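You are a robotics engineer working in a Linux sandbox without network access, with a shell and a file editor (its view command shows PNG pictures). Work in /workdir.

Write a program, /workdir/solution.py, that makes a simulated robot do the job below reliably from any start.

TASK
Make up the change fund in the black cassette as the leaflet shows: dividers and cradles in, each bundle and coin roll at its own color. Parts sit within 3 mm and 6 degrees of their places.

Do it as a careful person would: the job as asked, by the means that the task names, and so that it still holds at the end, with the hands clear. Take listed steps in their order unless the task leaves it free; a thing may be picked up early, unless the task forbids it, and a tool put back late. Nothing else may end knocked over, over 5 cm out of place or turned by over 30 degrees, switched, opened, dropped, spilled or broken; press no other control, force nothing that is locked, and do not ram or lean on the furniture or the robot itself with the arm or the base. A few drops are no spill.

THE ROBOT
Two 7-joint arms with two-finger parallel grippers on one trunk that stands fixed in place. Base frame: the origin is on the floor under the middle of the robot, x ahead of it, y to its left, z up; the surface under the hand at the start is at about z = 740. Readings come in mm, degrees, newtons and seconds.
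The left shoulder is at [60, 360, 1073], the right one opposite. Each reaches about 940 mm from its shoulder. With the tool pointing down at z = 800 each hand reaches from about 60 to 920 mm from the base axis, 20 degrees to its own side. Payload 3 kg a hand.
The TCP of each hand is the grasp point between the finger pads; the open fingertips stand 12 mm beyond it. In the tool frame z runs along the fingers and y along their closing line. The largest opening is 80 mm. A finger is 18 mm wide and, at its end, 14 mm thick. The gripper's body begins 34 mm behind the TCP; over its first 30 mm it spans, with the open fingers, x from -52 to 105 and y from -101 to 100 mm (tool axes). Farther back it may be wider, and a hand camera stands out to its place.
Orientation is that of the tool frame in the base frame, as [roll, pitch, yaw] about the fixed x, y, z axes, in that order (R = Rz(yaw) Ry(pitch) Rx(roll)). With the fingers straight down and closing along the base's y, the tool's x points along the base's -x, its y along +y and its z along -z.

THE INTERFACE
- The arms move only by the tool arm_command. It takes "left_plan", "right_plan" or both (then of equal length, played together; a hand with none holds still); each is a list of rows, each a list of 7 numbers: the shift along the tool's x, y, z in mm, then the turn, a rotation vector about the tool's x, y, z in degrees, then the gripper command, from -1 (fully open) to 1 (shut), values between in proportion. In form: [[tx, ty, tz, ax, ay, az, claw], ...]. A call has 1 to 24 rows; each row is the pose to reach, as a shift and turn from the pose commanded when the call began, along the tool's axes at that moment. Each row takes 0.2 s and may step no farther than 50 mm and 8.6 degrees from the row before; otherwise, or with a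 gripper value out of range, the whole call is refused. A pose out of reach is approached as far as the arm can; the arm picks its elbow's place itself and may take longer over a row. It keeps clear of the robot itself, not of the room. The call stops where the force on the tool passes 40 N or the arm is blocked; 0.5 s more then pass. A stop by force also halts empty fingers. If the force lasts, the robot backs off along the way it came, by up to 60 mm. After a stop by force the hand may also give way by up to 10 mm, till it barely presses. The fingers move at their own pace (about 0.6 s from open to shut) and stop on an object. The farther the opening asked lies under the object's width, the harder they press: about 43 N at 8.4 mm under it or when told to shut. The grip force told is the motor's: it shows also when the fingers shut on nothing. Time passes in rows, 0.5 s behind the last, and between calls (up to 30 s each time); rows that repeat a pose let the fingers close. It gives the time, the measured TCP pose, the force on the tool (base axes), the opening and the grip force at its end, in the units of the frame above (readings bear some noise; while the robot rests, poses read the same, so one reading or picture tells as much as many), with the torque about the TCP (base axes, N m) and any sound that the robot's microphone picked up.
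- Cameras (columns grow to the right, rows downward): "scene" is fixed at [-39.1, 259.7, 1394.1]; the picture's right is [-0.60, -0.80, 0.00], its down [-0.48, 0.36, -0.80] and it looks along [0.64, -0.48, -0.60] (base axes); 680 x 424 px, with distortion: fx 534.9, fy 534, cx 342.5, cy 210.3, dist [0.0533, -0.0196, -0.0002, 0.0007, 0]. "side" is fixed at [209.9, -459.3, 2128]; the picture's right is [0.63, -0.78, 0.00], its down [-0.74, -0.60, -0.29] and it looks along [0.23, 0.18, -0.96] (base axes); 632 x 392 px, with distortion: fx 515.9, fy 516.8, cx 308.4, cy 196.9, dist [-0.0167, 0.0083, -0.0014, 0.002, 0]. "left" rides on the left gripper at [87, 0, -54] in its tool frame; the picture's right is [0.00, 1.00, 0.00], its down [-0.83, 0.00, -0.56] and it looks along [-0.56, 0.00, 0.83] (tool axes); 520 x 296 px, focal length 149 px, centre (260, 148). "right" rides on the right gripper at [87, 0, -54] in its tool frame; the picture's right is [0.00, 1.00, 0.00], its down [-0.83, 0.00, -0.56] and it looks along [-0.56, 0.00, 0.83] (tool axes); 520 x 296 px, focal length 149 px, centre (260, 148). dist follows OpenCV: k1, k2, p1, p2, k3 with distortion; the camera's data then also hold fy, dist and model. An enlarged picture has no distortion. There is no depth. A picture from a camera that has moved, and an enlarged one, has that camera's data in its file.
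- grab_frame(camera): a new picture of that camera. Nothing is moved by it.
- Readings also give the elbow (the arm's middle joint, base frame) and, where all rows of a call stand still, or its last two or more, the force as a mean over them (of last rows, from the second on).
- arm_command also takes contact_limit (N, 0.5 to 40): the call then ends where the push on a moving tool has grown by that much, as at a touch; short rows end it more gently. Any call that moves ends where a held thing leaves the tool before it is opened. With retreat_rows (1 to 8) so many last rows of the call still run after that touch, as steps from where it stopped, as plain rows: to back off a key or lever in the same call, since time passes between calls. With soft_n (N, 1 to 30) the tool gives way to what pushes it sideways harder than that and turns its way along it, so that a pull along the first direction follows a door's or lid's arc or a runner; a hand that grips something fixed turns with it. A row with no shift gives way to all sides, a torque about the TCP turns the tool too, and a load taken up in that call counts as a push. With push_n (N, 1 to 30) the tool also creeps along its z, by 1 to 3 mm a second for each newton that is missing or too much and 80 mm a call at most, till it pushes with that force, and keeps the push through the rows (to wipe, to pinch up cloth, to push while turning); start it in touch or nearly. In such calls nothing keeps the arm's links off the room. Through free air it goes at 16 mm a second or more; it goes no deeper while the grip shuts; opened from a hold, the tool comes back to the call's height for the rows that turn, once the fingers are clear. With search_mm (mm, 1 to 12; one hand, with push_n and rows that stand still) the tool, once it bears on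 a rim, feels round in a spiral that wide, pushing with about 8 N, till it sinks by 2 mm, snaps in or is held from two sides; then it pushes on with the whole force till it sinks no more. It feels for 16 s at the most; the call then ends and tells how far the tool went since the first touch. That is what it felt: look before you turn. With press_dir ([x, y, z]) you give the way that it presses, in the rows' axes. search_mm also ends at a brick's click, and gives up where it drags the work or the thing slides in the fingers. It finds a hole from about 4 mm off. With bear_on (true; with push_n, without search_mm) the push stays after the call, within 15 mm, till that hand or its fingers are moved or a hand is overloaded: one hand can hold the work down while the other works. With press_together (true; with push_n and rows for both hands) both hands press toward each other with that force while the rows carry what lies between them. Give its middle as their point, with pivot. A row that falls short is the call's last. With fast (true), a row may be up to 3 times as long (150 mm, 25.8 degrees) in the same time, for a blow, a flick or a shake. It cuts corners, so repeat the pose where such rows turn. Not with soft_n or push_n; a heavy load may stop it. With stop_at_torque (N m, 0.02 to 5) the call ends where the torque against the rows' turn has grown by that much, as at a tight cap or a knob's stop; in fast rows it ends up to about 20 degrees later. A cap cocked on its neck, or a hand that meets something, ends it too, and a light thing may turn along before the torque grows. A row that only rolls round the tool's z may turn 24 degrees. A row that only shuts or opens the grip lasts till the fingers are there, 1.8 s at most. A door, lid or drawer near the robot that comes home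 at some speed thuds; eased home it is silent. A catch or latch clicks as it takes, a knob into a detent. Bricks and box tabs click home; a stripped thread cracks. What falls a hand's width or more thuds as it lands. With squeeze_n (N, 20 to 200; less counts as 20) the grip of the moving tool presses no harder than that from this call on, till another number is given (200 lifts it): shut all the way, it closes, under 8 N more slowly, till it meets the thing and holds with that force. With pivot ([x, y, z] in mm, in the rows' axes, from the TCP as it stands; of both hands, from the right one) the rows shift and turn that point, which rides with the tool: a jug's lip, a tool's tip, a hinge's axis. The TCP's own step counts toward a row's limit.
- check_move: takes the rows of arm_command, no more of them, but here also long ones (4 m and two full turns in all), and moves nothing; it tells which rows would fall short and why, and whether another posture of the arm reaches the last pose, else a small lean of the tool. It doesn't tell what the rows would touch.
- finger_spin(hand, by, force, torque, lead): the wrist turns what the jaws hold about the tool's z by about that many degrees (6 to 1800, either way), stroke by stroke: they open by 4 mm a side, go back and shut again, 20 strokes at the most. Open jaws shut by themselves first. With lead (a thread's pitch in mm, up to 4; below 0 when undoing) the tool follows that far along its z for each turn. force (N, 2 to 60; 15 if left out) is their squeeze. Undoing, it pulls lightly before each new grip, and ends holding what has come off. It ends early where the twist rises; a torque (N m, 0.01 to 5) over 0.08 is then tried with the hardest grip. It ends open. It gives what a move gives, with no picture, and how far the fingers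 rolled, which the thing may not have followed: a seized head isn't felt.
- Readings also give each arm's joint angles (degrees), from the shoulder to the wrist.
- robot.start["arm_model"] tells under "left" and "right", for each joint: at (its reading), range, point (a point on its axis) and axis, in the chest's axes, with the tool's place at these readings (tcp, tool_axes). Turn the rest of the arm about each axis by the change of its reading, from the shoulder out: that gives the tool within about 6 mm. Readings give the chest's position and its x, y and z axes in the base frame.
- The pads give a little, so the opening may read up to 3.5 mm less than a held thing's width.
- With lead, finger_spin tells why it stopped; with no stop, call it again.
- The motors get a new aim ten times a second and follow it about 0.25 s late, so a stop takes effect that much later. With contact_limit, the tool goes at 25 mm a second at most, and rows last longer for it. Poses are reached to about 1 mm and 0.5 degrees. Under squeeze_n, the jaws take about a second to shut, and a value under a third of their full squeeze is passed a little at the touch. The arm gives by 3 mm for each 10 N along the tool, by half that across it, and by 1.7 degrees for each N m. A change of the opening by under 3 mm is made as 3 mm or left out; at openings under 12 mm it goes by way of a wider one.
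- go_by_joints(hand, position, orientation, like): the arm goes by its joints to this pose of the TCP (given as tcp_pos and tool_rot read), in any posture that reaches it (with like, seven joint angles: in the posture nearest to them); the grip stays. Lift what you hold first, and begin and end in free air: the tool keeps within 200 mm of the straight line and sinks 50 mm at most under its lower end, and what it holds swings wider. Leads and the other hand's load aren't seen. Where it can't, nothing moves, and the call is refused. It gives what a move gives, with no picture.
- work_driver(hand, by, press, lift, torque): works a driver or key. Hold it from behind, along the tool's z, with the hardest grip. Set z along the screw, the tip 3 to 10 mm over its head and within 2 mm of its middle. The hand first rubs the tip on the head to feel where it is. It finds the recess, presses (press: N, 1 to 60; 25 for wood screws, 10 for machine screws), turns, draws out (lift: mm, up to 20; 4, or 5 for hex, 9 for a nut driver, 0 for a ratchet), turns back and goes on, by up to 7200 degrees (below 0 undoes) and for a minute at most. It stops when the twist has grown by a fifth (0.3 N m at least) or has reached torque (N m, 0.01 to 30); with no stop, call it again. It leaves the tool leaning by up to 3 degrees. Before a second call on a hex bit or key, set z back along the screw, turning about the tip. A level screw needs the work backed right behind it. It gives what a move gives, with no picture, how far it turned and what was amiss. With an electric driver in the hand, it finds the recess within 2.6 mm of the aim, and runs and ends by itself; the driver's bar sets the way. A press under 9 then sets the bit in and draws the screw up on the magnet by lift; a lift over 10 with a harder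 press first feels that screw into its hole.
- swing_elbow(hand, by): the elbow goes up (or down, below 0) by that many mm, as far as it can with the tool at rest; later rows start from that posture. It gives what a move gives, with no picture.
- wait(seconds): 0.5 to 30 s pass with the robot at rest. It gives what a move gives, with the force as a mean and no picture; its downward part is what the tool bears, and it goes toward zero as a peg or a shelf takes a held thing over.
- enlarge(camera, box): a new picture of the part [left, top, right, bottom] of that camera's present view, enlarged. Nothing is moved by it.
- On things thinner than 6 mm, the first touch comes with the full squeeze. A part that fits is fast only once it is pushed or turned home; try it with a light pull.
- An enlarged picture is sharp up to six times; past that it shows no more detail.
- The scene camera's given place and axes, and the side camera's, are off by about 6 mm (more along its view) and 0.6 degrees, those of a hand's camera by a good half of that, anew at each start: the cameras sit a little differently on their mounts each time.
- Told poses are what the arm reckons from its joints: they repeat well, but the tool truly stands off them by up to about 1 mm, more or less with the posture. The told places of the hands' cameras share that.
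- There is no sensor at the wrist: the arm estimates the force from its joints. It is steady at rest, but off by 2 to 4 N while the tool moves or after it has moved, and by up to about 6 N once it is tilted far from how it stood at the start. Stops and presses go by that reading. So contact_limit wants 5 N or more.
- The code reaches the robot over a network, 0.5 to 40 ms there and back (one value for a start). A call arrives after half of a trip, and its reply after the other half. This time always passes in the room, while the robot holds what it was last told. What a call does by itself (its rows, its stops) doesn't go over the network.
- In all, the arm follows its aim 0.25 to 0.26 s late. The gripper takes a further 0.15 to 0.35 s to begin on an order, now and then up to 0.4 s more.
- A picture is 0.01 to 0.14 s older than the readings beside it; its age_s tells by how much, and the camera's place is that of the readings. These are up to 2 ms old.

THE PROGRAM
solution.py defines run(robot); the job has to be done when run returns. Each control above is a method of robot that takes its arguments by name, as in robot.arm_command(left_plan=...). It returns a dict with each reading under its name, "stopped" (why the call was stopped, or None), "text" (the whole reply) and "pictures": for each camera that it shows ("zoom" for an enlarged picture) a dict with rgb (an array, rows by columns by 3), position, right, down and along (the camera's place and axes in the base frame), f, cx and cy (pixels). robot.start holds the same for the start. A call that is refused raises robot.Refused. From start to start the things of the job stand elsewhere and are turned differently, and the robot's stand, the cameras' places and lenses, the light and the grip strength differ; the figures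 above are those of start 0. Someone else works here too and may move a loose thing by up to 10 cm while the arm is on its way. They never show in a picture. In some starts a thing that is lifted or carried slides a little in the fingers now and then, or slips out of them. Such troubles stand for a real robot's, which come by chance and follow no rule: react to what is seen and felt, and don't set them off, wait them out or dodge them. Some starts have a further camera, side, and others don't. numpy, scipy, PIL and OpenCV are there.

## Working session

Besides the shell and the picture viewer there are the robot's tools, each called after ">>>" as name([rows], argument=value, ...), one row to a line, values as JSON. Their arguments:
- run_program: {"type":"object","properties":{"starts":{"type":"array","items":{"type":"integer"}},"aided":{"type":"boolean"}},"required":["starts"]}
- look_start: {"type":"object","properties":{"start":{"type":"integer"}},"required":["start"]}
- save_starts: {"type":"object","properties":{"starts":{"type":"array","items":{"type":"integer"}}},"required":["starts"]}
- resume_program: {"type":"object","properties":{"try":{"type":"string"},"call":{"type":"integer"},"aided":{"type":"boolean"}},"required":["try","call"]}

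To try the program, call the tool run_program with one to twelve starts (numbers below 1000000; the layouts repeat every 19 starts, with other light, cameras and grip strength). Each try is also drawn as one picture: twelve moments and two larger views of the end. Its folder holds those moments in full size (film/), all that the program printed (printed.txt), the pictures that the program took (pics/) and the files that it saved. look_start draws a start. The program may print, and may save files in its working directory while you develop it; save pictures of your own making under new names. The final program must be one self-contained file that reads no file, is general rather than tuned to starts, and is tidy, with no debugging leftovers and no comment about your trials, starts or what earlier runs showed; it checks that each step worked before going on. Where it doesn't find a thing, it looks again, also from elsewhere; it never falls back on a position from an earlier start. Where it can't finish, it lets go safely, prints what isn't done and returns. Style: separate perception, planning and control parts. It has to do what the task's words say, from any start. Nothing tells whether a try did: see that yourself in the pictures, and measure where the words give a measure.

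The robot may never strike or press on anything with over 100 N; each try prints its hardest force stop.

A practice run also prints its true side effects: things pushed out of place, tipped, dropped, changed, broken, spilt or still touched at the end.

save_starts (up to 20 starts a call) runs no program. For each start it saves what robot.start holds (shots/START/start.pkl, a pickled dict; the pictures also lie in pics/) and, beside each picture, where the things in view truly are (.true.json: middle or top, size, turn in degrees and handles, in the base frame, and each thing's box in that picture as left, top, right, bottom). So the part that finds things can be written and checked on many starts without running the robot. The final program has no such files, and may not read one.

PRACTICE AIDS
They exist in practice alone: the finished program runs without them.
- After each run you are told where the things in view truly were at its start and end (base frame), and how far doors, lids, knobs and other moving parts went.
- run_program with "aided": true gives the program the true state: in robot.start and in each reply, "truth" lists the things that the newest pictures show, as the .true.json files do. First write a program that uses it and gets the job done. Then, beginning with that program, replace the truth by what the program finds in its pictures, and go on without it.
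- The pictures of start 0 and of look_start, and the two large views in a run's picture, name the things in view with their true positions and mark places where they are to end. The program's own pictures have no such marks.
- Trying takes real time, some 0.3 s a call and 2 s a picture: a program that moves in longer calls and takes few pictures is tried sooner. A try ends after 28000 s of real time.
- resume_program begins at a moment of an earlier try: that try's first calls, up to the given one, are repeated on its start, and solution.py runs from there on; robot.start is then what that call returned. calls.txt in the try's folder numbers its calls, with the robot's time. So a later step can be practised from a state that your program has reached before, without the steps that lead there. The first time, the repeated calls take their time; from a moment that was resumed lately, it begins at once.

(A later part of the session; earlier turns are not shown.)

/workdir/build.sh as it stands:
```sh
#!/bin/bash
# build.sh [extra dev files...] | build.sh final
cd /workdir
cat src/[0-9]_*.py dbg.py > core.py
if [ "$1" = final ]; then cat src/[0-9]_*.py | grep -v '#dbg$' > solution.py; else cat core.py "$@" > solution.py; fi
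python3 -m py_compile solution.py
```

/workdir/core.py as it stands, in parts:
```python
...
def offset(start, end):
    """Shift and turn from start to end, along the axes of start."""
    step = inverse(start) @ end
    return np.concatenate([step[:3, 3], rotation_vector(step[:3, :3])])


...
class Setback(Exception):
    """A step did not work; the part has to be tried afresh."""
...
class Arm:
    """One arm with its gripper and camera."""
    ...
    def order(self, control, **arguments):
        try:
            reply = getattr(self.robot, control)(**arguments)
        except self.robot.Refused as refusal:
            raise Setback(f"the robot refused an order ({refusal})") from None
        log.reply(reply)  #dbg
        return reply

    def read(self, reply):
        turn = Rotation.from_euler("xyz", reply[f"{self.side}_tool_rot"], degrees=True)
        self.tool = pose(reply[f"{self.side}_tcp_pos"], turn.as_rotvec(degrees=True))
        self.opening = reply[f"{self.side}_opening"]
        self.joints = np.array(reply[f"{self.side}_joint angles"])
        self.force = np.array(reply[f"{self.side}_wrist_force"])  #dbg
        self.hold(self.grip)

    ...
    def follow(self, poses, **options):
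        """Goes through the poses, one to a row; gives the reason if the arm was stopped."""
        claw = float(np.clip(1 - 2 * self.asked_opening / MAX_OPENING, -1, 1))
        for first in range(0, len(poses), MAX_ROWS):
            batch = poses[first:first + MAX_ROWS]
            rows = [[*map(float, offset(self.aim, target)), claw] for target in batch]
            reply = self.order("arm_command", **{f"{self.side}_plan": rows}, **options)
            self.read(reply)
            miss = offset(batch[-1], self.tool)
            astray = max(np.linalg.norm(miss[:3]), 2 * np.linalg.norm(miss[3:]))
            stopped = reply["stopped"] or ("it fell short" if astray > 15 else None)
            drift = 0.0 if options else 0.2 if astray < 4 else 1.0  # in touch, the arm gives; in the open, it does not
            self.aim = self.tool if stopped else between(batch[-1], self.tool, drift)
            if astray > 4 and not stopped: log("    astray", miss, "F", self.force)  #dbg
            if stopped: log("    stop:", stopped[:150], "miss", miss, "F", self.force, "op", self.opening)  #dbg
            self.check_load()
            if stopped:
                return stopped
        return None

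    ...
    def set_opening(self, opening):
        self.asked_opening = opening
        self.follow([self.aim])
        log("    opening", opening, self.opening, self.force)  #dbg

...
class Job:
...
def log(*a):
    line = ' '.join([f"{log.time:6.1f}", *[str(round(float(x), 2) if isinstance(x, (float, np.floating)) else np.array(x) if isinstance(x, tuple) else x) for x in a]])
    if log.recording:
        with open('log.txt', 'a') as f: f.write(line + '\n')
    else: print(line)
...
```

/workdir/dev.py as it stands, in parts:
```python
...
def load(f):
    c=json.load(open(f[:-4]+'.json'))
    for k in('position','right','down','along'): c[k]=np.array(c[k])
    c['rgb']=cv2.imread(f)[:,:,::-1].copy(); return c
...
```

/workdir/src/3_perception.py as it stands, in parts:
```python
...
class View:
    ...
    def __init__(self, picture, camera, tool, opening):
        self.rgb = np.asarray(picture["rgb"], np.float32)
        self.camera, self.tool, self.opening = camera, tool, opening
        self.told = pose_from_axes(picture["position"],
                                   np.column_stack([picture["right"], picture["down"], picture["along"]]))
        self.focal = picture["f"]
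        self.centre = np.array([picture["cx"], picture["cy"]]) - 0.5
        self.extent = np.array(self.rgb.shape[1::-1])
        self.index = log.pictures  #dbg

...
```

```bash
cd /workdir; cat > x4.py <<'EOF'


# test harness: lets go of some parts while they are carried
_follow, _put, _run = Arm.follow, Job.put, run
class _T: chance=None; armed=None; done=set()
def follow(self, poses, **options):
    if _T.armed is not None and self.load is _T.armed and not options and len(poses) >= 6 and np.linalg.norm((poses[-1]-poses[0])[:2,3]) > 80:
        _T.armed = None
        k = int(_T.chance.integers(0, min(len(poses), 20) - 2))
        batch = poses[:k + 3]
        opened = 1 - 2 * min(self.grip_width + 8, 80) / 80
        rows = [[*map(float, offset(self.aim, t)), 1.0 if i < k else opened] for i, t in enumerate(batch)]
        self.read(self.order("arm_command", **{f"{self.side}_plan": rows}))
        self.aim = self.tool
        log("DROP test", self.load, self.load.position)
        self.load = None
        self.set_opening(self.grip_width + 8)
        raise Setback("test drop")
    return _follow(self, poses, **options)
def put(self, arm):
    part = arm.load
    if part not in _T.done and _T.chance.random() < {"divider": .5, "cradle": .4, "roll": .12, "bundle": .5}[part.shape.kind]:
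        _T.armed = part
    _T.done.add(part)
    try: return _put(self, arm)
    finally: _T.armed = None
Arm.follow, Job.put = follow, put
def run(robot):
    _T.chance = np.random.default_rng(int(np.asarray(robot.start["pictures"]["left"]["rgb"], np.int64).sum()))
    _run(robot)
EOF
./build.sh x4.py
```

```text
(no output)
```

>>> run_program(starts=[4180,4183,4186,4189,4192,4195], aided=true)

```text
start 4180: the program ran to its end; ended at 1085 s after 733 calls; force stops 0; side effects: none; picture: runs/022_start4180/film.png
truly, at the start (base frame, mm): bill divider middle [545.0, -38.0, 767.0], turned -1.0 degrees; bill divider middle [546.0, 0.0, 767.0], turned -1.0 degrees; bill divider middle [547.0, 38.0, 767.0], turned -1.0 degrees; one dollar bundle middle [548.0, 114.0, 778.0], turned -1.0 degrees; five dollar bundle middle [549.0, 190.0, 778.0], turned -1.0 degrees; ten dollar bundle middle [547.0, 76.0, 778.0], turned -1.0 degrees; twenty dollar bundle middle [549.0, 152.0, 778.0], turned -1.0 degrees; red coin cradle middle [618.0, -580.0, 753.0], turned -143.0 degrees; penny roll middle [721.0, -491.0, 755.0], turned -86.0 degrees; blue coin cradle middle [609.0, -454.0, 753.0], turned -108.0 degrees; nickel roll middle [728.0, -594.0, 756.0], turned -86.0 degrees; green coin cradle middle [455.0, -642.0, 753.0], turned 141.0 degrees; dime roll middle [717.0, -440.0, 754.0], turned -86.0 degrees; orange coin cradle middle [398.0, -407.0, 753.0], turned -88.0 degrees; quarter roll middle [724.0, -542.0, 757.0], turned -86.0 degrees; bill rack middle [547.0, 76.0, 750.0], turned -1.0 degrees
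truly, at the end (base frame, mm): bill divider middle [625.0, -155.0, 770.0], turned 0.0 degrees; bill divider middle [625.0, -125.0, 770.0], turned 0.0 degrees; bill divider middle [624.0, -183.0, 770.0], turned 0.0 degrees; one dollar bundle middle [625.0, -111.0, 781.0], turned 0.0 degrees; five dollar bundle middle [624.0, -140.0, 781.0], turned 0.0 degrees; ten dollar bundle middle [624.0, -169.0, 781.0], turned 0.0 degrees; twenty dollar bundle middle [625.0, -199.0, 781.0], turned 0.0 degrees; red coin cradle middle [577.0, -256.0, 765.0], turned -90.0 degrees; penny roll middle [577.0, -256.0, 776.0], turned -90.0 degrees; blue coin cradle middle [577.0, -324.0, 765.0], turned -90.0 degrees; nickel roll middle [578.0, -325.0, 777.0], turned -90.0 degrees; green coin cradle middle [674.0, -256.0, 765.0], turned 90.0 degrees; dime roll middle [674.0, -256.0, 775.0], turned -90.0 degrees; orange coin cradle middle [674.0, -325.0, 765.0], turned -90.0 degrees; quarter roll middle [674.0, -325.0, 778.0], turned -91.0 degrees; coin roll rest middle [723.0, -518.0, 744.0], turned -86.0 degrees
The divider: test drop.
The divider: it slipped out of the fingers.
The divider: test drop.
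The orange cradle: test drop.
The blue cradle: it is not where it was seen.
The green roll: test drop.
The yellow bundle: test drop.
The yellow bundle: it slipped out of the fingers.
The change fund is made up.

start 4183: the program ran to its end; ended at 1140 s after 778 calls; force stops 0; side effects: none; picture: runs/022_start4183/film.png
truly, at the start (base frame, mm): bill divider middle [683.0, 107.0, 767.0], turned 26.0 degrees; bill divider middle [666.0, 141.0, 767.0], turned 26.0 degrees; bill divider middle [649.0, 175.0, 767.0], turned 26.0 degrees; one dollar bundle middle [615.0, 243.0, 778.0], turned 26.0 degrees; five dollar bundle middle [582.0, 311.0, 778.0], turned 26.0 degrees; ten dollar bundle middle [632.0, 209.0, 778.0], turned 26.0 degrees; twenty dollar bundle middle [599.0, 277.0, 778.0], turned 26.0 degrees; red coin cradle middle [592.0, -392.0, 753.0], turned -83.0 degrees; penny roll middle [705.0, -374.0, 755.0], turned -83.0 degrees; blue coin cradle middle [427.0, -190.0, 753.0], turned 91.0 degrees; nickel roll middle [717.0, -477.0, 756.0], turned -83.0 degrees; green coin cradle middle [502.0, -567.0, 753.0], turned -34.0 degrees; dime roll middle [699.0, -323.0, 754.0], turned -83.0 degrees; orange coin cradle middle [421.0, -423.0, 753.0], turned 6.0 degrees; quarter roll middle [711.0, -425.0, 757.0], turned -83.0 degrees; bill rack middle [632.0, 209.0, 750.0], turned 26.0 degrees
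truly, at the end (base frame, mm): bill divider middle [626.0, -55.0, 770.0], turned 0.0 degrees; bill divider middle [626.0, -26.0, 770.0], turned 180.0 degrees; bill divider middle [625.0, -83.0, 770.0], turned 0.0 degrees; one dollar bundle middle [625.0, -11.0, 781.0], turned 0.0 degrees; five dollar bundle middle [624.0, -39.0, 781.0], turned 0.0 degrees; ten dollar bundle middle [624.0, -69.0, 781.0], turned 0.0 degrees; twenty dollar bundle middle [625.0, -99.0, 781.0], turned -180.0 degrees; red coin cradle middle [577.0, -157.0, 765.0], turned -90.0 degrees; penny roll middle [577.0, -156.0, 776.0], turned -90.0 degrees; blue coin cradle middle [577.0, -224.0, 765.0], turned 90.0 degrees; nickel roll middle [578.0, -225.0, 777.0], turned -90.0 degrees; green coin cradle middle [674.0, -156.0, 765.0], turned -90.0 degrees; dime roll middle [673.0, -155.0, 775.0], turned -90.0 degrees; orange coin cradle middle [674.0, -225.0, 765.0], turned 90.0 degrees; quarter roll middle [673.0, -225.0, 778.0], turned -90.0 degrees; coin roll rest middle [708.0, -399.0, 744.0], turned -83.0 degrees
The divider: test drop.
The divider: test drop.
The blue cradle: test drop.
The green roll: it does not seem to sit right.
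The blue bundle: test drop.
The blue bundle: it does not seem to sit right.
The yellow bundle: it does not seem to sit right.
The purple bundle: test drop.
The purple bundle: the fingers missed it.
The purple bundle: the fingers missed it.
The purple bundle: the fingers missed it.
The change fund is made up.

start 4186: the program ran to its end; ended at 926 s after 634 calls; force stops 0; side effects: none; picture: runs/022_start4186/film.png
truly, at the start (base frame, mm): bill divider middle [748.0, 121.0, 767.0], turned 17.0 degrees; bill divider middle [737.0, 157.0, 767.0], turned 17.0 degrees; bill divider middle [726.0, 194.0, 767.0], turned 17.0 degrees; one dollar bundle middle [703.0, 266.0, 778.0], turned 17.0 degrees; five dollar bundle middle [680.0, 339.0, 778.0], turned 17.0 degrees; ten dollar bundle middle [714.0, 230.0, 778.0], turned 17.0 degrees; twenty dollar bundle middle [692.0, 303.0, 778.0], turned 17.0 degrees; red coin cradle middle [567.0, -354.0, 753.0], turned -79.0 degrees; penny roll middle [825.0, -340.0, 755.0], turned -90.0 degrees; blue coin cradle middle [677.0, -280.0, 753.0], turned -92.0 degrees; nickel roll middle [825.0, -444.0, 756.0], turned -90.0 degrees; green coin cradle middle [627.0, -486.0, 753.0], turned -150.0 degrees; dime roll middle [825.0, -288.0, 754.0], turned -90.0 degrees; orange coin cradle middle [689.0, -353.0, 753.0], turned -84.0 degrees; quarter roll middle [825.0, -391.0, 757.0], turned -90.0 degrees; bill rack middle [714.0, 230.0, 750.0], turned 17.0 degrees
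truly, at the end (base frame, mm): bill divider middle [726.0, -5.0, 770.0], turned 0.0 degrees; bill divider middle [726.0, 24.0, 770.0], turned 0.0 degrees; bill divider middle [726.0, -34.0, 770.0], turned 0.0 degrees; one dollar bundle middle [725.0, 38.0, 781.0], turned 0.0 degrees; five dollar bundle middle [725.0, 10.0, 781.0], turned 0.0 degrees; ten dollar bundle middle [725.0, -20.0, 781.0], turned 0.0 degrees; twenty dollar bundle middle [724.0, -48.0, 781.0], turned 0.0 degrees; red coin cradle middle [676.0, -107.0, 765.0], turned -90.0 degrees; penny roll middle [677.0, -108.0, 776.0], turned -90.0 degrees; blue coin cradle middle [677.0, -175.0, 765.0], turned -90.0 degrees; nickel roll middle [678.0, -174.0, 777.0], turned -90.0 degrees; green coin cradle middle [773.0, -107.0, 765.0], turned -90.0 degrees; dime roll middle [772.0, -106.0, 775.0], turned -90.0 degrees; orange coin cradle middle [773.0, -175.0, 765.0], turned -90.0 degrees; quarter roll middle [773.0, -175.0, 778.0], turned -90.0 degrees
The green cradle: test drop.
The red cradle: test drop.
The orange roll: test drop.
The blue bundle: test drop.
The red bundle: test drop.
The change fund is made up.

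start 4189: the program ran to its end; ended at 899 s after 611 calls; force stops 0; side effects: none; picture: runs/022_start4189/film.png
truly, at the start (base frame, mm): bill divider middle [524.0, 7.0, 767.0], turned 3.0 degrees; bill divider middle [522.0, 45.0, 767.0], turned 3.0 degrees; bill divider middle [520.0, 83.0, 767.0], turned 3.0 degrees; one dollar bundle middle [516.0, 159.0, 778.0], turned 3.0 degrees; five dollar bundle middle [512.0, 235.0, 778.0], turned 3.0 degrees; ten dollar bundle middle [518.0, 121.0, 778.0], turned 3.0 degrees; twenty dollar bundle middle [514.0, 197.0, 778.0], turned 3.0 degrees; red coin cradle middle [553.0, -532.0, 753.0], turned 130.0 degrees; penny roll middle [704.0, -433.0, 755.0], turned -86.0 degrees; blue coin cradle middle [560.0, -372.0, 753.0], turned -92.0 degrees; nickel roll middle [711.0, -536.0, 756.0], turned -86.0 degrees; green coin cradle middle [523.0, -663.0, 753.0], turned -7.0 degrees; dime roll middle [701.0, -381.0, 754.0], turned -86.0 degrees; orange coin cradle middle [453.0, -423.0, 753.0], turned 89.0 degrees; quarter roll middle [708.0, -484.0, 757.0], turned -86.0 degrees; bill rack middle [518.0, 121.0, 750.0], turned 3.0 degrees
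truly, at the end (base frame, mm): bill divider middle [625.0, -98.0, 770.0], turned -1.0 degrees; bill divider middle [625.0, -68.0, 770.0], turned -1.0 degrees; bill divider middle [624.0, -126.0, 770.0], turned -1.0 degrees; one dollar bundle middle [624.0, -53.0, 781.0], turned -1.0 degrees; five dollar bundle middle [664.0, 6.0, 745.0], turned 0.0 degrees; ten dollar bundle middle [623.0, -112.0, 781.0], turned 0.0 degrees; twenty dollar bundle middle [624.0, -140.0, 781.0], turned -1.0 degrees; red coin cradle middle [575.0, -199.0, 765.0], turned 89.0 degrees; penny roll middle [574.0, -199.0, 776.0], turned -90.0 degrees; blue coin cradle middle [575.0, -267.0, 765.0], turned -91.0 degrees; nickel roll middle [575.0, -267.0, 777.0], turned -91.0 degrees; green coin cradle middle [672.0, -200.0, 765.0], turned 90.0 degrees; dime roll middle [671.0, -199.0, 775.0], turned -90.0 degrees; orange coin cradle middle [672.0, -268.0, 765.0], turned 89.0 degrees; quarter roll middle [672.0, -268.0, 778.0], turned -91.0 degrees; coin roll rest middle [706.0, -458.0, 744.0], turned -86.0 degrees
The divider: test drop.
The divider: the fingers missed it.
The blue bundle: test drop.
The red bundle: test drop.
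The red bundle: there is no room to take it.
The red bundle: there is no room to take it.
The red bundle: there is no room to take it.
The red bundle: there is no room to take it.
Not done: red bundle.

start 4192: the program ran to its end; ended at 1402 s after 935 calls; force stops 0; side effects: none; picture: runs/022_start4192/film.png
truly, at the start (base frame, mm): bill divider middle [620.0, 49.0, 767.0], turned -15.0 degrees; bill divider middle [630.0, 86.0, 767.0], turned -15.0 degrees; bill divider middle [640.0, 122.0, 767.0], turned -15.0 degrees; one dollar bundle middle [659.0, 196.0, 778.0], turned -15.0 degrees; five dollar bundle middle [679.0, 269.0, 778.0], turned -15.0 degrees; ten dollar bundle middle [650.0, 159.0, 778.0], turned -15.0 degrees; twenty dollar bundle middle [669.0, 232.0, 778.0], turned -15.0 degrees; red coin cradle middle [431.0, -426.0, 753.0], turned 56.0 degrees; penny roll middle [724.0, -484.0, 755.0], turned -101.0 degrees; blue coin cradle middle [576.0, -377.0, 753.0], turned -93.0 degrees; nickel roll middle [703.0, -586.0, 756.0], turned -101.0 degrees; green coin cradle middle [368.0, -596.0, 753.0], turned -153.0 degrees; dime roll middle [734.0, -434.0, 754.0], turned -101.0 degrees; orange coin cradle middle [592.0, -463.0, 753.0], turned -69.0 degrees; quarter roll middle [714.0, -534.0, 757.0], turned -101.0 degrees; bill rack middle [650.0, 159.0, 750.0], turned -15.0 degrees
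truly, at the end (base frame, mm): bill divider middle [625.0, -133.0, 770.0], turned 0.0 degrees; bill divider middle [626.0, -105.0, 770.0], turned 0.0 degrees; bill divider middle [626.0, -76.0, 770.0], turned 0.0 degrees; one dollar bundle middle [624.0, -62.0, 781.0], turned 0.0 degrees; five dollar bundle middle [625.0, -90.0, 781.0], turned 0.0 degrees; ten dollar bundle middle [625.0, -119.0, 781.0], turned 0.0 degrees; twenty dollar bundle middle [625.0, -148.0, 781.0], turned 0.0 degrees; red coin cradle middle [577.0, -207.0, 765.0], turned 90.0 degrees; penny roll middle [578.0, -206.0, 776.0], turned -90.0 degrees; blue coin cradle middle [577.0, -274.0, 765.0], turned -90.0 degrees; nickel roll middle [578.0, -274.0, 777.0], turned -90.0 degrees; green coin cradle middle [674.0, -207.0, 765.0], turned -90.0 degrees; dime roll middle [674.0, -206.0, 775.0], turned -90.0 degrees; orange coin cradle middle [673.0, -274.0, 765.0], turned -90.0 degrees; quarter roll middle [673.0, -274.0, 778.0], turned -90.0 degrees; coin roll rest middle [719.0, -511.0, 744.0], turned -101.0 degrees
The divider: test drop.
The divider: test drop.
The divider: it slipped out of the fingers.
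The green cradle: test drop.
The red cradle: test drop.
The orange roll: test drop.
The red roll: test drop.
The blue bundle: test drop.
The red bundle: test drop.
The red bundle: the fingers missed it.
The yellow bundle: test drop.
The purple bundle: test drop.
The change fund is made up.

start 4195: the program ran to its end; ended at 1369 s after 831 calls; force stops 0; side effects: none; picture: runs/022_start4195/film.png
truly, at the start (base frame, mm): bill divider middle [744.0, 9.0, 767.0], turned 18.0 degrees; bill divider middle [732.0, 45.0, 767.0], turned 18.0 degrees; bill divider middle [720.0, 81.0, 767.0], turned 18.0 degrees; one dollar bundle middle [697.0, 153.0, 778.0], turned 18.0 degrees; five dollar bundle middle [674.0, 226.0, 778.0], turned 18.0 degrees; ten dollar bundle middle [709.0, 117.0, 778.0], turned 18.0 degrees; twenty dollar bundle middle [685.0, 190.0, 778.0], turned 18.0 degrees; red coin cradle middle [750.0, -567.0, 753.0], turned -90.0 degrees; penny roll middle [874.0, -469.0, 755.0], turned -80.0 degrees; blue coin cradle middle [601.0, -395.0, 753.0], turned 132.0 degrees; nickel roll middle [892.0, -571.0, 756.0], turned -80.0 degrees; green coin cradle middle [689.0, -662.0, 753.0], turned -66.0 degrees; dime roll middle [866.0, -418.0, 754.0], turned -80.0 degrees; orange coin cradle middle [729.0, -432.0, 753.0], turned -84.0 degrees; quarter roll middle [883.0, -519.0, 757.0], turned -80.0 degrees; bill rack middle [709.0, 117.0, 750.0], turned 18.0 degrees
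truly, at the end (base frame, mm): bill divider middle [775.0, -155.0, 770.0], turned 0.0 degrees; bill divider middle [780.0, -34.0, 746.0], turned 13.0 degrees; bill divider middle [760.0, -81.0, 762.0], turned 5.0 degrees; one dollar bundle middle [697.0, 153.0, 778.0], turned 18.0 degrees; five dollar bundle middle [674.0, 226.0, 778.0], turned 18.0 degrees; ten dollar bundle middle [709.0, 117.0, 778.0], turned 18.0 degrees; twenty dollar bundle middle [685.0, 190.0, 778.0], turned 18.0 degrees; red coin cradle middle [727.0, -257.0, 765.0], turned -90.0 degrees; penny roll middle [727.0, -257.0, 776.0], turned -90.0 degrees; blue coin cradle middle [727.0, -324.0, 765.0], turned 90.0 degrees; nickel roll middle [728.0, -324.0, 777.0], turned -90.0 degrees; green coin cradle middle [823.0, -257.0, 765.0], turned -90.0 degrees; dime roll middle [822.0, -256.0, 775.0], turned -90.0 degrees; orange coin cradle middle [823.0, -324.0, 765.0], turned -90.0 degrees; quarter roll middle [822.0, -324.0, 778.0], turned -90.0 degrees
The divider: it slipped out of the fingers.
The divider: test drop.
The divider: there is no room to take it.
The divider: test drop.
The divider: there is no room to take it.
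The divider: there is no room to take it.
The divider: there is no room to take it.
The green cradle: test drop.
The red cradle: test drop.
The divider: there is no room to take it.
The divider: there is no room to take it.
The divider: the fingers missed it.
The divider: the fingers missed it.
The divider: the fingers missed it.
The divider: the fingers missed it.
The divider: the fingers missed it.
The divider: there is no room to take it.
The divider: there is no room to take it.
Not done: divider, divider, blue bundle, red bundle, yellow bundle, purple bundle.
```

```bash
cd /workdir && ls && cat build.sh && wc -l src/*.py && cat x4.py && ls tries 2>/dev/null | tail -15
```

```text
__pycache__
acc.py
build.sh
cal.py
col.py
core.py
core_a.py
dbg.py
dev.py
e.py
ed.py
fin.py
l.sh
lg.sh
lib0.py
m_cas.py
m_cr.py
m_rack.py
m_roll.py
meas.py
mont.py
odd.py
off.py
pics
r1.txt
r2.txt
reg.py
runs
shots
show.py
solution.py
solution_keep.py
src
src_v1
src_v2
src_v3
src_v4
src_v5
start0
sur.py
t1.py
t2.py
t3.py
t4.py
t5.py
t6.py
v
x1.py
x2.py
x3.py
x4.py
#!/bin/bash
# build.sh [extra dev files...] | build.sh final
cd /workdir
cat src/[0-9]_*.py dbg.py > core.py
if [ "$1" = final ]; then cat src/[0-9]_*.py | grep -v '#dbg$' > solution.py; else cat core.py "$@" > solution.py; fi
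python3 -m py_compile solution.py
    16 src/0_head.py
   126 src/1_geometry.py
   334 src/2_models.py
   784 src/3_perception.py
   400 src/4_planning.py
   170 src/5_control.py
   386 src/6_job.py
  2216 total


# test harness: lets go of some parts while they are carried
_follow, _put, _run = Arm.follow, Job.put, run
class _T: chance=None; armed=None; done=set()
def follow(self, poses, **options):
    if _T.armed is not None and self.load is _T.armed and not options and len(poses) >= 6 and np.linalg.norm((poses[-1]-poses[0])[:2,3]) > 80:
        _T.armed = None
        k = int(_T.chance.integers(0, min(len(poses), 20) - 2))
        batch = poses[:k + 3]
        opened = 1 - 2 * min(self.grip_width + 8, 80) / 80
        rows = [[*map(float, offset(self.aim, t)), 1.0 if i < k else opened] for i, t in enumerate(batch)]
        self.read(self.order("arm_command", **{f"{self.side}_plan": rows}))
        self.aim = self.tool
        log("DROP test", self.load, self.load.position)
        self.load = None
        self.set_opening(self.grip_width + 8)
        raise Setback("test drop")
    return _follow(self, poses, **options)
def put(self, arm):
    part = arm.load
    if part not in _T.done and _T.chance.random() < {"divider": .5, "cradle": .4, "roll": .12, "bundle": .5}[part.shape.kind]:
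        _T.armed = part
    _T.done.add(part)
    try: return _put(self, arm)
    finally: _T.armed = None
Arm.follow, Job.put = follow, put
def run(robot):
    _T.chance = np.random.default_rng(int(np.asarray(robot.start["pictures"]["left"]["rgb"], np.int64).sum()))
    _run(robot)
```

```bash
cd /workdir && cat src/0_head.py src/1_geometry.py src/2_models.py
```

```text
"""Makes up the change fund: dividers, cradles, coin rolls and bill bundles go into the cassette.

The file has five parts: geometry, models of the things, perception, planning and control,
followed by the job that ties them together. Lengths are in mm, angles in degrees, and
poses are 4 x 4 matrices in the robot's base frame unless their name says otherwise.
"""
import contextlib
import heapq
import itertools
from dataclasses import dataclass, field
from functools import cache, cached_property

import cv2
import numpy as np
from scipy.spatial.transform import Rotation


# ======================================================================================
# Geometry
# ======================================================================================

X, Y, Z = np.eye(3)


def pose(position=(0, 0, 0), turn=(0, 0, 0)):
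    """The pose with this position and this rotation vector."""
    result = np.eye(4)
    result[:3, :3] = cv2.Rodrigues(np.radians(np.asarray(turn, float)))[0]
    result[:3, 3] = position
    return result


def pose_from_axes(position, axes):
    result = pose(position)
    result[:3, :3] = Rotation.from_matrix(axes).as_matrix()
    return result


def inverse(frame):
    result = np.eye(4)
    result[:3, :3] = frame[:3, :3].T
    result[:3, 3] = -frame[:3, :3].T @ frame[:3, 3]
    return result


def transform(frame, points):
    return np.asarray(points, float) @ frame[:3, :3].T + frame[:3, 3]


def rotation_vector(matrix):
    return Rotation.from_matrix(matrix).as_rotvec(degrees=True)


def offset(start, end):
    """Shift and turn from start to end, along the axes of start."""
    step = inverse(start) @ end
    return np.concatenate([step[:3, 3], rotation_vector(step[:3, :3])])


def nudged(frame, step):
    """The pose shifted and turned about its own origin, along the base axes."""
    result = pose(turn=step[3:6]) @ frame
    result[:3, 3] = frame[:3, 3] + step[:3]
    return result


def departure(frame, guess):
    """Shift and turn from the guess to the pose, along the base axes."""
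    return np.concatenate([frame[:3, 3] - guess[:3, 3], rotation_vector(frame[:3, :3] @ guess[:3, :3].T)])


def aligning(direction, goal):
    """The least turn that brings the direction onto the goal."""
    return pose(turn=Rotation.align_vectors(goal, direction)[0].as_rotvec(degrees=True))


def between(start, end, share):
    step = offset(start, end) * share
    return start @ pose(step[:3], step[3:])


def shifted(frame, shift):
    """The pose moved along the base axes."""
    return pose(shift) @ frame


def raised(frame, height):
    return shifted(frame, (0, 0, height))


def at_height(frame, z):
    return raised(frame, z - frame[2, 3])


def heading(direction):
    return np.degrees(np.arctan2(direction[1], direction[0]))


def angle_between(first, second):
    return np.degrees(np.arccos(np.clip(unit(first) @ unit(second), -1, 1)))


def wrapped(angle):
    return (angle + 180) % 360 - 180


def unit(vectors):
    return vectors / np.maximum(np.linalg.norm(vectors, axis=-1, keepdims=True), 1e-9)


def grid(*axes):
    return np.array(list(itertools.product(*axes)), float)


def box(x, y, z):
    """A box as its lowest and its highest corner, from its extent along each axis."""
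    return np.array([sorted(x), sorted(y), sorted(z)], float).T


def box_corners(corners):
    return grid(*corners.T)


def entry_shares(starts, rays, boxes, margin):
    """After what share of its length each ray enters one of the boxes, grown by the margin; inf if it does not."""
    starts, rays = starts[..., None, :], np.where(np.abs(rays) < 1e-9, 1e-9, rays)[:, None]
    low, high = (boxes[:, 0] - margin - starts) / rays, (boxes[:, 1] + margin - starts) / rays
    enters, leaves = np.minimum(low, high).max(2), np.maximum(low, high).min(2)
    return np.where((enters < leaves) & (leaves > 0), enters, np.inf).min(1)


def blocked(points, eye, boxes, margin):
    """Which points one of the boxes, grown by the margin, hides from the eye."""
    return entry_shares(points, eye - points, boxes, margin) < 1


def box_distance(points, boxes):
    """Distance of each point to the nearest box; below zero inside one."""
    excess = np.maximum(boxes[:, 0] - points[:, None], points[:, None] - boxes[:, 1])
    outside = np.linalg.norm(np.maximum(excess, 0), axis=2)
    return (outside + np.minimum(excess.max(2), 0)).min(1)


# ======================================================================================
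# Models of the things and of the hand
# ======================================================================================

TABLE_Z = 740.0
HUES = {"red": 0, "orange": 22, "yellow": 49, "green": 141, "blue": 225, "purple": 261}
COLORS = tuple(HUES)

BILL_FLOOR = 8.0
POCKET_FLOOR = 12.0
CASSETTE_TRAY = 22.0
CASSETTE_WALL = 42.0
SLOT_YS = (75.0, 104.0, 46.0)
BAY_YS = (118.5, 89.5, 60.5, 31.5)
POCKETS = ((48.5, -95.0), (48.5, -27.0), (-48.5, -95.0), (-48.5, -27.0))
CRADLE_FLOOR = 14.6
RACK_SLOTS, RACK_PITCH = 7, 38.0
LEAFLET_TILT = 33.0
HOLDER_FLOOR = 5.0  # of the rack and of the rolls' tray
ROLL_SIZES = {"red": (77.0, 19.55), "blue": (79.0, 21.7), "green": (69.0, 18.4), "orange": (71.0, 24.76)}
WRAPPER = 0.15  # by which a roll looks thicker than it feels

FINGERTIP = 12.0
FINGER_PROFILE = ((12.0, 14.4), (-5.5, 14.6), (-23.0, 25.5), (-34.0, 25.5))  # tool z, thickness
HAND_BODY = np.array([box((-24, 24), (-101, 101), (-110, -34)),
                      box((-52, -24), (-20, 20), (-80, -38)),
                      box((24, 105), (-18, 18), (-95, -44))])


@dataclass
class Edges:
    """Points along edges, each with its direction and the normals of the two faces that meet there."""
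    points: np.ndarray
    directions: np.ndarray
    normals: np.ndarray
    outline_only: np.ndarray

    @classmethod
    def along(cls, lines, spacing):
        rows = []
        for start, end, first, second, outline_only in lines:
            start, end = np.array(start, float), np.array(end, float)
            count = max(1, round(np.linalg.norm(end - start) / spacing))
            for share in (np.arange(count) + 0.5) / count:
                rows.append((start + share * (end - start), unit(end - start), (first, second), outline_only))
        return cls(*(np.array(column) for column in zip(*rows)))

    def faces_seen(self, eyes):
        depth = (self.normals * self.points[:, None]).sum(2)
        return (eyes @ self.normals[:, i].T > depth[:, i] for i in (0, 1))

    def outlining(self, eyes):
        """Which points lie on the outline as seen from each eye."""
        return np.logical_xor(*self.faces_seen(eyes))

    def facing(self, eyes):
        """Which points show as an edge from each eye, if nothing stands before them."""
        first, second = self.faces_seen(eyes)
        return np.where(self.outline_only, first ^ second, first | second)


class Shape:
    """What a thing looks like and the room it takes, in its own frame: x along it, z up."""

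    def __init__(self, kind, size, boxes, bold_lines, fine_lines, spots, color=None):
        self.kind, self.color = kind, color
        self.look = color or ("grey" if kind in ("divider", "leaflet") else kind)  # the material that gives it away
        self.size = np.array(size, float)
        self.boxes = np.array(boxes)
        self.bold = Edges.along(bold_lines, max(size) / 8)
        spacing = max(2.5, max(size) / 70)
        self.edges = Edges.along(bold_lines + fine_lines, spacing)
        self.is_bold = np.arange(len(self.edges.points)) < len(Edges.along(bold_lines, spacing).points)
        self.spots, self.spot_normals = (np.array([spot[i] for spot in spots], float) for i in (0, 1))
        self.spot_labels = [spot[2] for spot in spots]

    def __str__(self):
        return f"{self.color} {self.kind}" if self.color else self.kind

    @cached_property
    def corners(self):
        return np.vstack([box_corners(corners) for corners in self.boxes])

    @cached_property
    def bounds(self):
        return np.array([[self.corners.min(0), self.corners.max(0)]])

    @cached_property
    def radius(self):
        return np.linalg.norm(self.corners, axis=1).max()

    @cached_property
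    def surface(self):
        return np.vstack([box_surface(corners, 6.0) for corners in self.boxes])

    @cached_property
    def core(self):
        """Points well inside it."""
        shares = grid(np.linspace(0.06, 0.94, 12), (0.3, 0.5, 0.7), (0.3, 0.5, 0.7))
        points = self.bounds[0, 0] + np.ptp(self.bounds[0], axis=0) * shares
        return points[box_distance(points, self.boxes) < 0]


def line(start, end, first, second=None, outline_only=False):
    return start, end, first, first if second is None else second, outline_only


def rectangle_lines(x, y, z):
    corners = [(x[0], y[0], z), (x[1], y[0], z), (x[1], y[1], z), (x[0], y[1], z)]
    return [line(corners[i - 1], corners[i], Z) for i in range(4)]


def box_lines(corners):
    lines = []
    for axis in range(3):
        first, second = (axis + 1) % 3, (axis + 2) % 3
        for i, j in itertools.product((0, 1), repeat=2):
            ends = corners.copy()
            ends[:, first], ends[:, second] = corners[i, first], corners[j, second]
            lines.append(line(*ends, np.eye(3)[first] * (2 * i - 1), np.eye(3)[second] * (2 * j - 1)))
    return lines


def box_surface(corners, spacing):
    counts = np.ceil((corners[1] - corners[0]) / spacing).astype(int) + 1
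    points = grid(*(np.linspace(low, high, n) for low, high, n in zip(*corners, counts)))
    return points[(np.isclose(points, corners[0]) | np.isclose(points, corners[1])).any(1)]


def mirrored(lines, *axes):
    """The lines together with their mirror images across these axes."""
    for axis in axes:
        flip = 1 - 2 * axis
        lines = lines + [(a * flip, b * flip, m * flip, n * flip, only) for a, b, m, n, only in lines]
    return lines


def around(middle, half):
    return middle - half, middle + half


def cassette_shape():
    """The origin lies under its middle; the bill box is on the +y side, its color tabs at -x."""
    floor, tray, wall = POCKET_FLOOR, CASSETTE_TRAY, CASSETTE_WALL
    boxes = [box((-100, 100), (-135, 15), (0, floor)), box((-100, 100), (15, 135), (0, BILL_FLOOR)),
             box((-100, 100), (15, 23), (0, wall)), box((-100, 100), (127, 135), (0, wall)),
             box((-3, 3), (-135, 15), (0, tray))]
    boxes += [box((-100, 100), y, (0, tray)) for y in ((-135, -115.5), (-74.5, -47.5), (-6.5, 15))]
    for side in (-1, 1):
        boxes += [box((94 * side, 100 * side), (-135, 15), (0, tray)),
                  box((88.5 * side, 100 * side), (15, 135), (0, wall))]
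        boxes += [box((81 * side, 100 * side), around(y, 11.65), (0, wall - 1)) for y in BAY_YS]
    bold = mirrored([line((100, 15, wall), (100, 135, wall), Z, X),
                     line((100, -135, tray), (100, 15, tray), Z, X),
                     line((100, -135, 0), (100, 135, 0), -Z, X)], X)
    bold += [line((-100, 135, wall), (100, 135, wall), Z, Y), line((-100, 135, 0), (100, 135, 0), -Z, Y),
             line((-100, -135, tray), (100, -135, tray), Z, -Y), line((-100, -135, 0), (100, -135, 0), -Z, -Y)]
    fine = [line((-100, 15, wall), (100, 15, wall), Z, -Y)]
    spots = [((x, y, wall), Z, "dark") for x, y in grid((-60, 0, 60, 94), (19, 131))]
    spots += [((x, y, tray), Z, "dark") for x, y in grid((-70, 0, 70), (-126, -61, 4))]
    for x, y in POCKETS:
        bold += rectangle_lines(around(x, 35.05), around(y, 15.05), floor + 0.8)
        fine += rectangle_lines(around(x, 45.5), around(y, 20.5), tray - 1)
        spots += [((x + dx, y, floor), Z, "vivid") for dx in (-20, 0, 20)]
    for y in BAY_YS:
        bold += rectangle_lines((-98, -85), around(y, 8.55), wall + 0.75)
        fine += mirrored([line((81, y - 8, wall - 1), (81, y + 8, wall - 1), Z)], X)
        spots += [((-91.5, y, wall), Z, "vivid")]
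    return Shape("cassette", (200, 270, wall), boxes, bold, fine, spots)


def divider_shape():
    body, ridge = box((-80, 80), (-6, 6), (-22, 19)), box((-77, 77), (-3, 3), (-22, 22))
    tongues = box((-88, 88), (-2.5, 2.5), (-20, 17.6))
    bold = mirrored([line((-80, 6, 19), (80, 6, 19), unit(Y + Z), Y), line((-80, 6, -21), (80, 6, -21), -Z, Y)], Y)
    bold += mirrored([line((88, 2.5, -20), (88, 2.5, 17.6), X, Y), line((80, 6, -20), (80, 6, 19), X, Y),
                      line((80, 2.5, 17.6), (88, 2.5, 17.6), Z, Y), line((80, 0, 19), (80, 6, 19), Z, X),
                      line((88, 0, 17.6), (88, 2.5, 17.6), Z, X)], X, Y)
    fine = mirrored([line((0, 3, 22), (77, 3, 22), Z, unit(Y + Z)), line((77, 0, 22), (77, 3, 22), Z, unit(X + Z)),
                     line((77, 3, 22), (80, 6, 19), unit(X + Z), unit(Y + Z)),
                     line((88, 0, -20), (88, 2.5, -20), -Z, X), line((80, 2.5, -20), (88, 2.5, -20), -Z, Y)], X, Y)
    spots = []
    for x, side in grid(np.linspace(-72, 72, 9), (-1, 1)):
        spots += [((x, 0, 22 * side), Z * side, "grey"), ((x, 6 * side, 8), Y * side, "grey")]
    return Shape("divider", (176, 12, 44), [body, ridge, tongues], bold, fine, spots)


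def bundle_shape(color):
    body = box((-78, 78), (-5.4, 5.4), (-33, 33))
    band = mirrored([line((25, 0, 33), (25, 5.4, 33), Z), line((25, 5.4, 0), (25, 5.4, 33), Y)], X, Y, Z)
    spots = []
    for x, side in grid((-70, -50, -32, -19, -7, 7, 19, 32, 50, 70), (-1, 1)):
        label = color if abs(x) < 25 else "paper"
        spots += [((x, 0, 33 * side), Z * side, label)]
        spots += [((x, 5.4 * side, z), Y * side, label) for z in (-27, 27)]
    return Shape("bundle", (156, 10.8, 66), [body], box_lines(body) + band, [], spots, color)


def cradle_shape(color):
    length, diameter = ROLL_SIZES[color]
    end, side, floor = length / 2 + 1, diameter / 2 + 0.75, CRADLE_FLOOR - 13
    boxes = [box((-45, 45), (-20, 20), (-11, floor))]
    for i, j in grid((-1, 1), (-1, 1)):
        boxes += [box((16 * i, 45 * i), (side * j, 20 * j), (-11, 12.5)),
                  box((end * i, 45 * i), (-20, 20), (-11, 12.5))]
    bold = mirrored([line((17, 20, 13), (45, 20, 13), Z, Y), line((45, 0, 13), (45, 20, 13), Z, X),
                     line((0, 20, -10.5), (45, 20, -10.5), -Z, Y), line((45, 0, -10.5), (45, 20, -10.5), -Z, X),
                     line((45, 20, -10.5), (45, 20, 13), X, Y), line((0, 20, floor), (16, 20, floor), Z, Y),
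                     line((16, 20, floor), (16, 20, 12), -X, Y), line((16, side, 12), (16, 20, 12), Z, -X)], X, Y)
    fine = mirrored([line((16, side, 12), (end, side, 12), Z, -Y), line((end, 0, 12), (end, side, 12), Z, -X),
                     line((16, side, floor), (16, 20, floor), Z), line((16, side, floor), (16, side, 12), -X, -Y),
                     line((16, side, floor), (end, side, floor), Z), line((end, 0, floor), (end, side, floor), Z)], X, Y)
    spots = []
    for x, j in grid((-40, -22, 22, 40), (-1, 1)):
        spots += [((x, 16 * j, 13), Z, color), ((x / 2, 10 * j, floor), Z, color),
                  ((x, 20 * j, -4), Y * j, color), ((x, 20 * j, 8), Y * j, color), ((x, 14 * j, -13), -Z, color)]
    return Shape("cradle", (90, 40, 26), boxes, bold, fine, spots, color)


def roll_shape(color):
    length, diameter = ROLL_SIZES[color]
    half, radius, step = length / 2 + WRAPPER, diameter / 2 + WRAPPER, np.radians(15)

    def radial(angle):
        return np.array([0, np.cos(angle), np.sin(angle)])

    bold, fine, spots = [], [], []
    for k, angle in enumerate(np.arange(24) * step):
        normal, before, after = radial(angle), radial(angle - step / 2), radial(angle + step / 2)

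        def arc(x, r, *normals, outline_only=False):
            return mirrored([line(X * x + r * before, X * x + r * after, *normals, outline_only=outline_only)], X)

        bevel, flank = unit(normal + X), normal * radius
        bold += [line(flank - X * (half - 3), flank + X * (half - 3), before, after, True)]
        rims = arc(half - 1.2, radius, normal, bevel, outline_only=True)
        rims += arc(half, radius - 1.2, bevel, X, outline_only=True)
        rings = arc(0.777 * half, radius, normal)
        (fine if k % 2 else bold).extend(rims + rings)
        fine += arc(0.708 * half, radius, normal)
        if k % 3 == 0:
            spots += [(X * share * half + flank, normal, color) for share in (-0.88, -0.5, -0.2, 0.2, 0.5, 0.88)]
    body = box((-half, half), around(0, radius), around(0, radius))
    return Shape("roll", (length, diameter, diameter), [body], bold, fine, spots, color)


def rack_shape(slots):
    body = box((-60, 60), around(0, slots * RACK_PITCH / 2 + 1), (0, 20))
    return Shape("rack", body[1] - body[0], [body], box_lines(body), [], [((0, 0, 20), Z, "grey")])


def leaflet_shape():
    """The origin is the middle of its lower edge; z runs up the sheet, which faces -x and has its stand behind."""
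    width, height = 430.0, 310.0
    sheet = box((0, 160), around(0, width / 2), (0, height))
    corners = [(0, -width / 2, 0), (0, width / 2, 0), (0, width / 2, height), (0, -width / 2, height)]
    lines = [line(corners[i - 1], corners[i], -X) for i in range(4)]
    spots = [((0, y, z), -X, "white") for y, z in grid((-208, 208), (6, 80, 160, 240))]
    for y in range(-195, 196, 65):
        spots += [((0, y, 6), -X, "white"), ((0, y, -8), -X, "table")]
    return Shape("leaflet", (3, width, height), [sheet], lines, [], spots)


def finger_boxes(opening):
    return np.array([box((-11, 11), (side * opening / 2, side * (opening / 2 + thickness)), (front, back))
                     for side in (-1, 1)
                     for (front, _), (back, thickness) in zip(FINGER_PROFILE, FINGER_PROFILE[1:])])


@cache
def finger_points(opening):
    depths, thicknesses = np.array(FINGER_PROFILE[::-1]).T
    points = []
    for side, x, z, share in grid((-1, 1), (-9, 0, 9), np.linspace(-34, FINGERTIP, 13), np.linspace(0, 1, 8)):
        points.append((x, side * (opening / 2 + share * np.interp(z, depths, thicknesses)), z))
    return np.array(points)


HAND_BODY_POINTS = np.vstack([box_surface(corners, 9.0) for corners in HAND_BODY])


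def hand_points(opening):
    return np.vstack([finger_points(opening), HAND_BODY_POINTS])


@dataclass(eq=False)
class Thing:
    """A thing with its pose as last seen; a part also has its place, as a pose in the cassette."""
    shape: Shape
    frame: np.ndarray = None
    place: np.ndarray = None
    seated: bool = False
    lost_at: np.ndarray = None  # where it was last, while its pose is not known
    misses: list = field(default_factory=list)  # poses of a hand in which it did not get hold of it

    def __str__(self):
        return str(self.shape)

    @property
    def position(self):
        return self.frame[:3, 3]

    @property
    def corners(self):
        return transform(self.frame, self.shape.corners)

    def lose(self):
        self.lost_at, self.frame, self.seated = self.position, None, False


def distance_to(points, things, limit):
    """The least distance of the points to these things, if it is under the limit; below zero inside one."""
    middle = points.mean(0)
    radius = np.linalg.norm(points - middle, axis=1).max()
    for thing in things:
        if np.linalg.norm(thing.position - middle) - thing.shape.radius - radius > limit:
            continue
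        local = transform(inverse(thing.frame), points)
        near = local[box_distance(local, thing.shape.bounds) < max(limit, 0)]
        if len(near):
            limit = min(limit, box_distance(near, thing.shape.boxes).min())
    return limit


def distance_inside(points, things):
    """How deep each point lies in one of these things; below zero outside them all."""
    depths = [-box_distance(transform(inverse(thing.frame), points), thing.shape.boxes) for thing in things]
    return np.max([np.full(len(points), -1.0), *depths], 0)


def clearance(points, things):
    """The least distance of the points to the table and to these things."""
    return distance_to(points, things, points[:, 2].min() - TABLE_Z)
```

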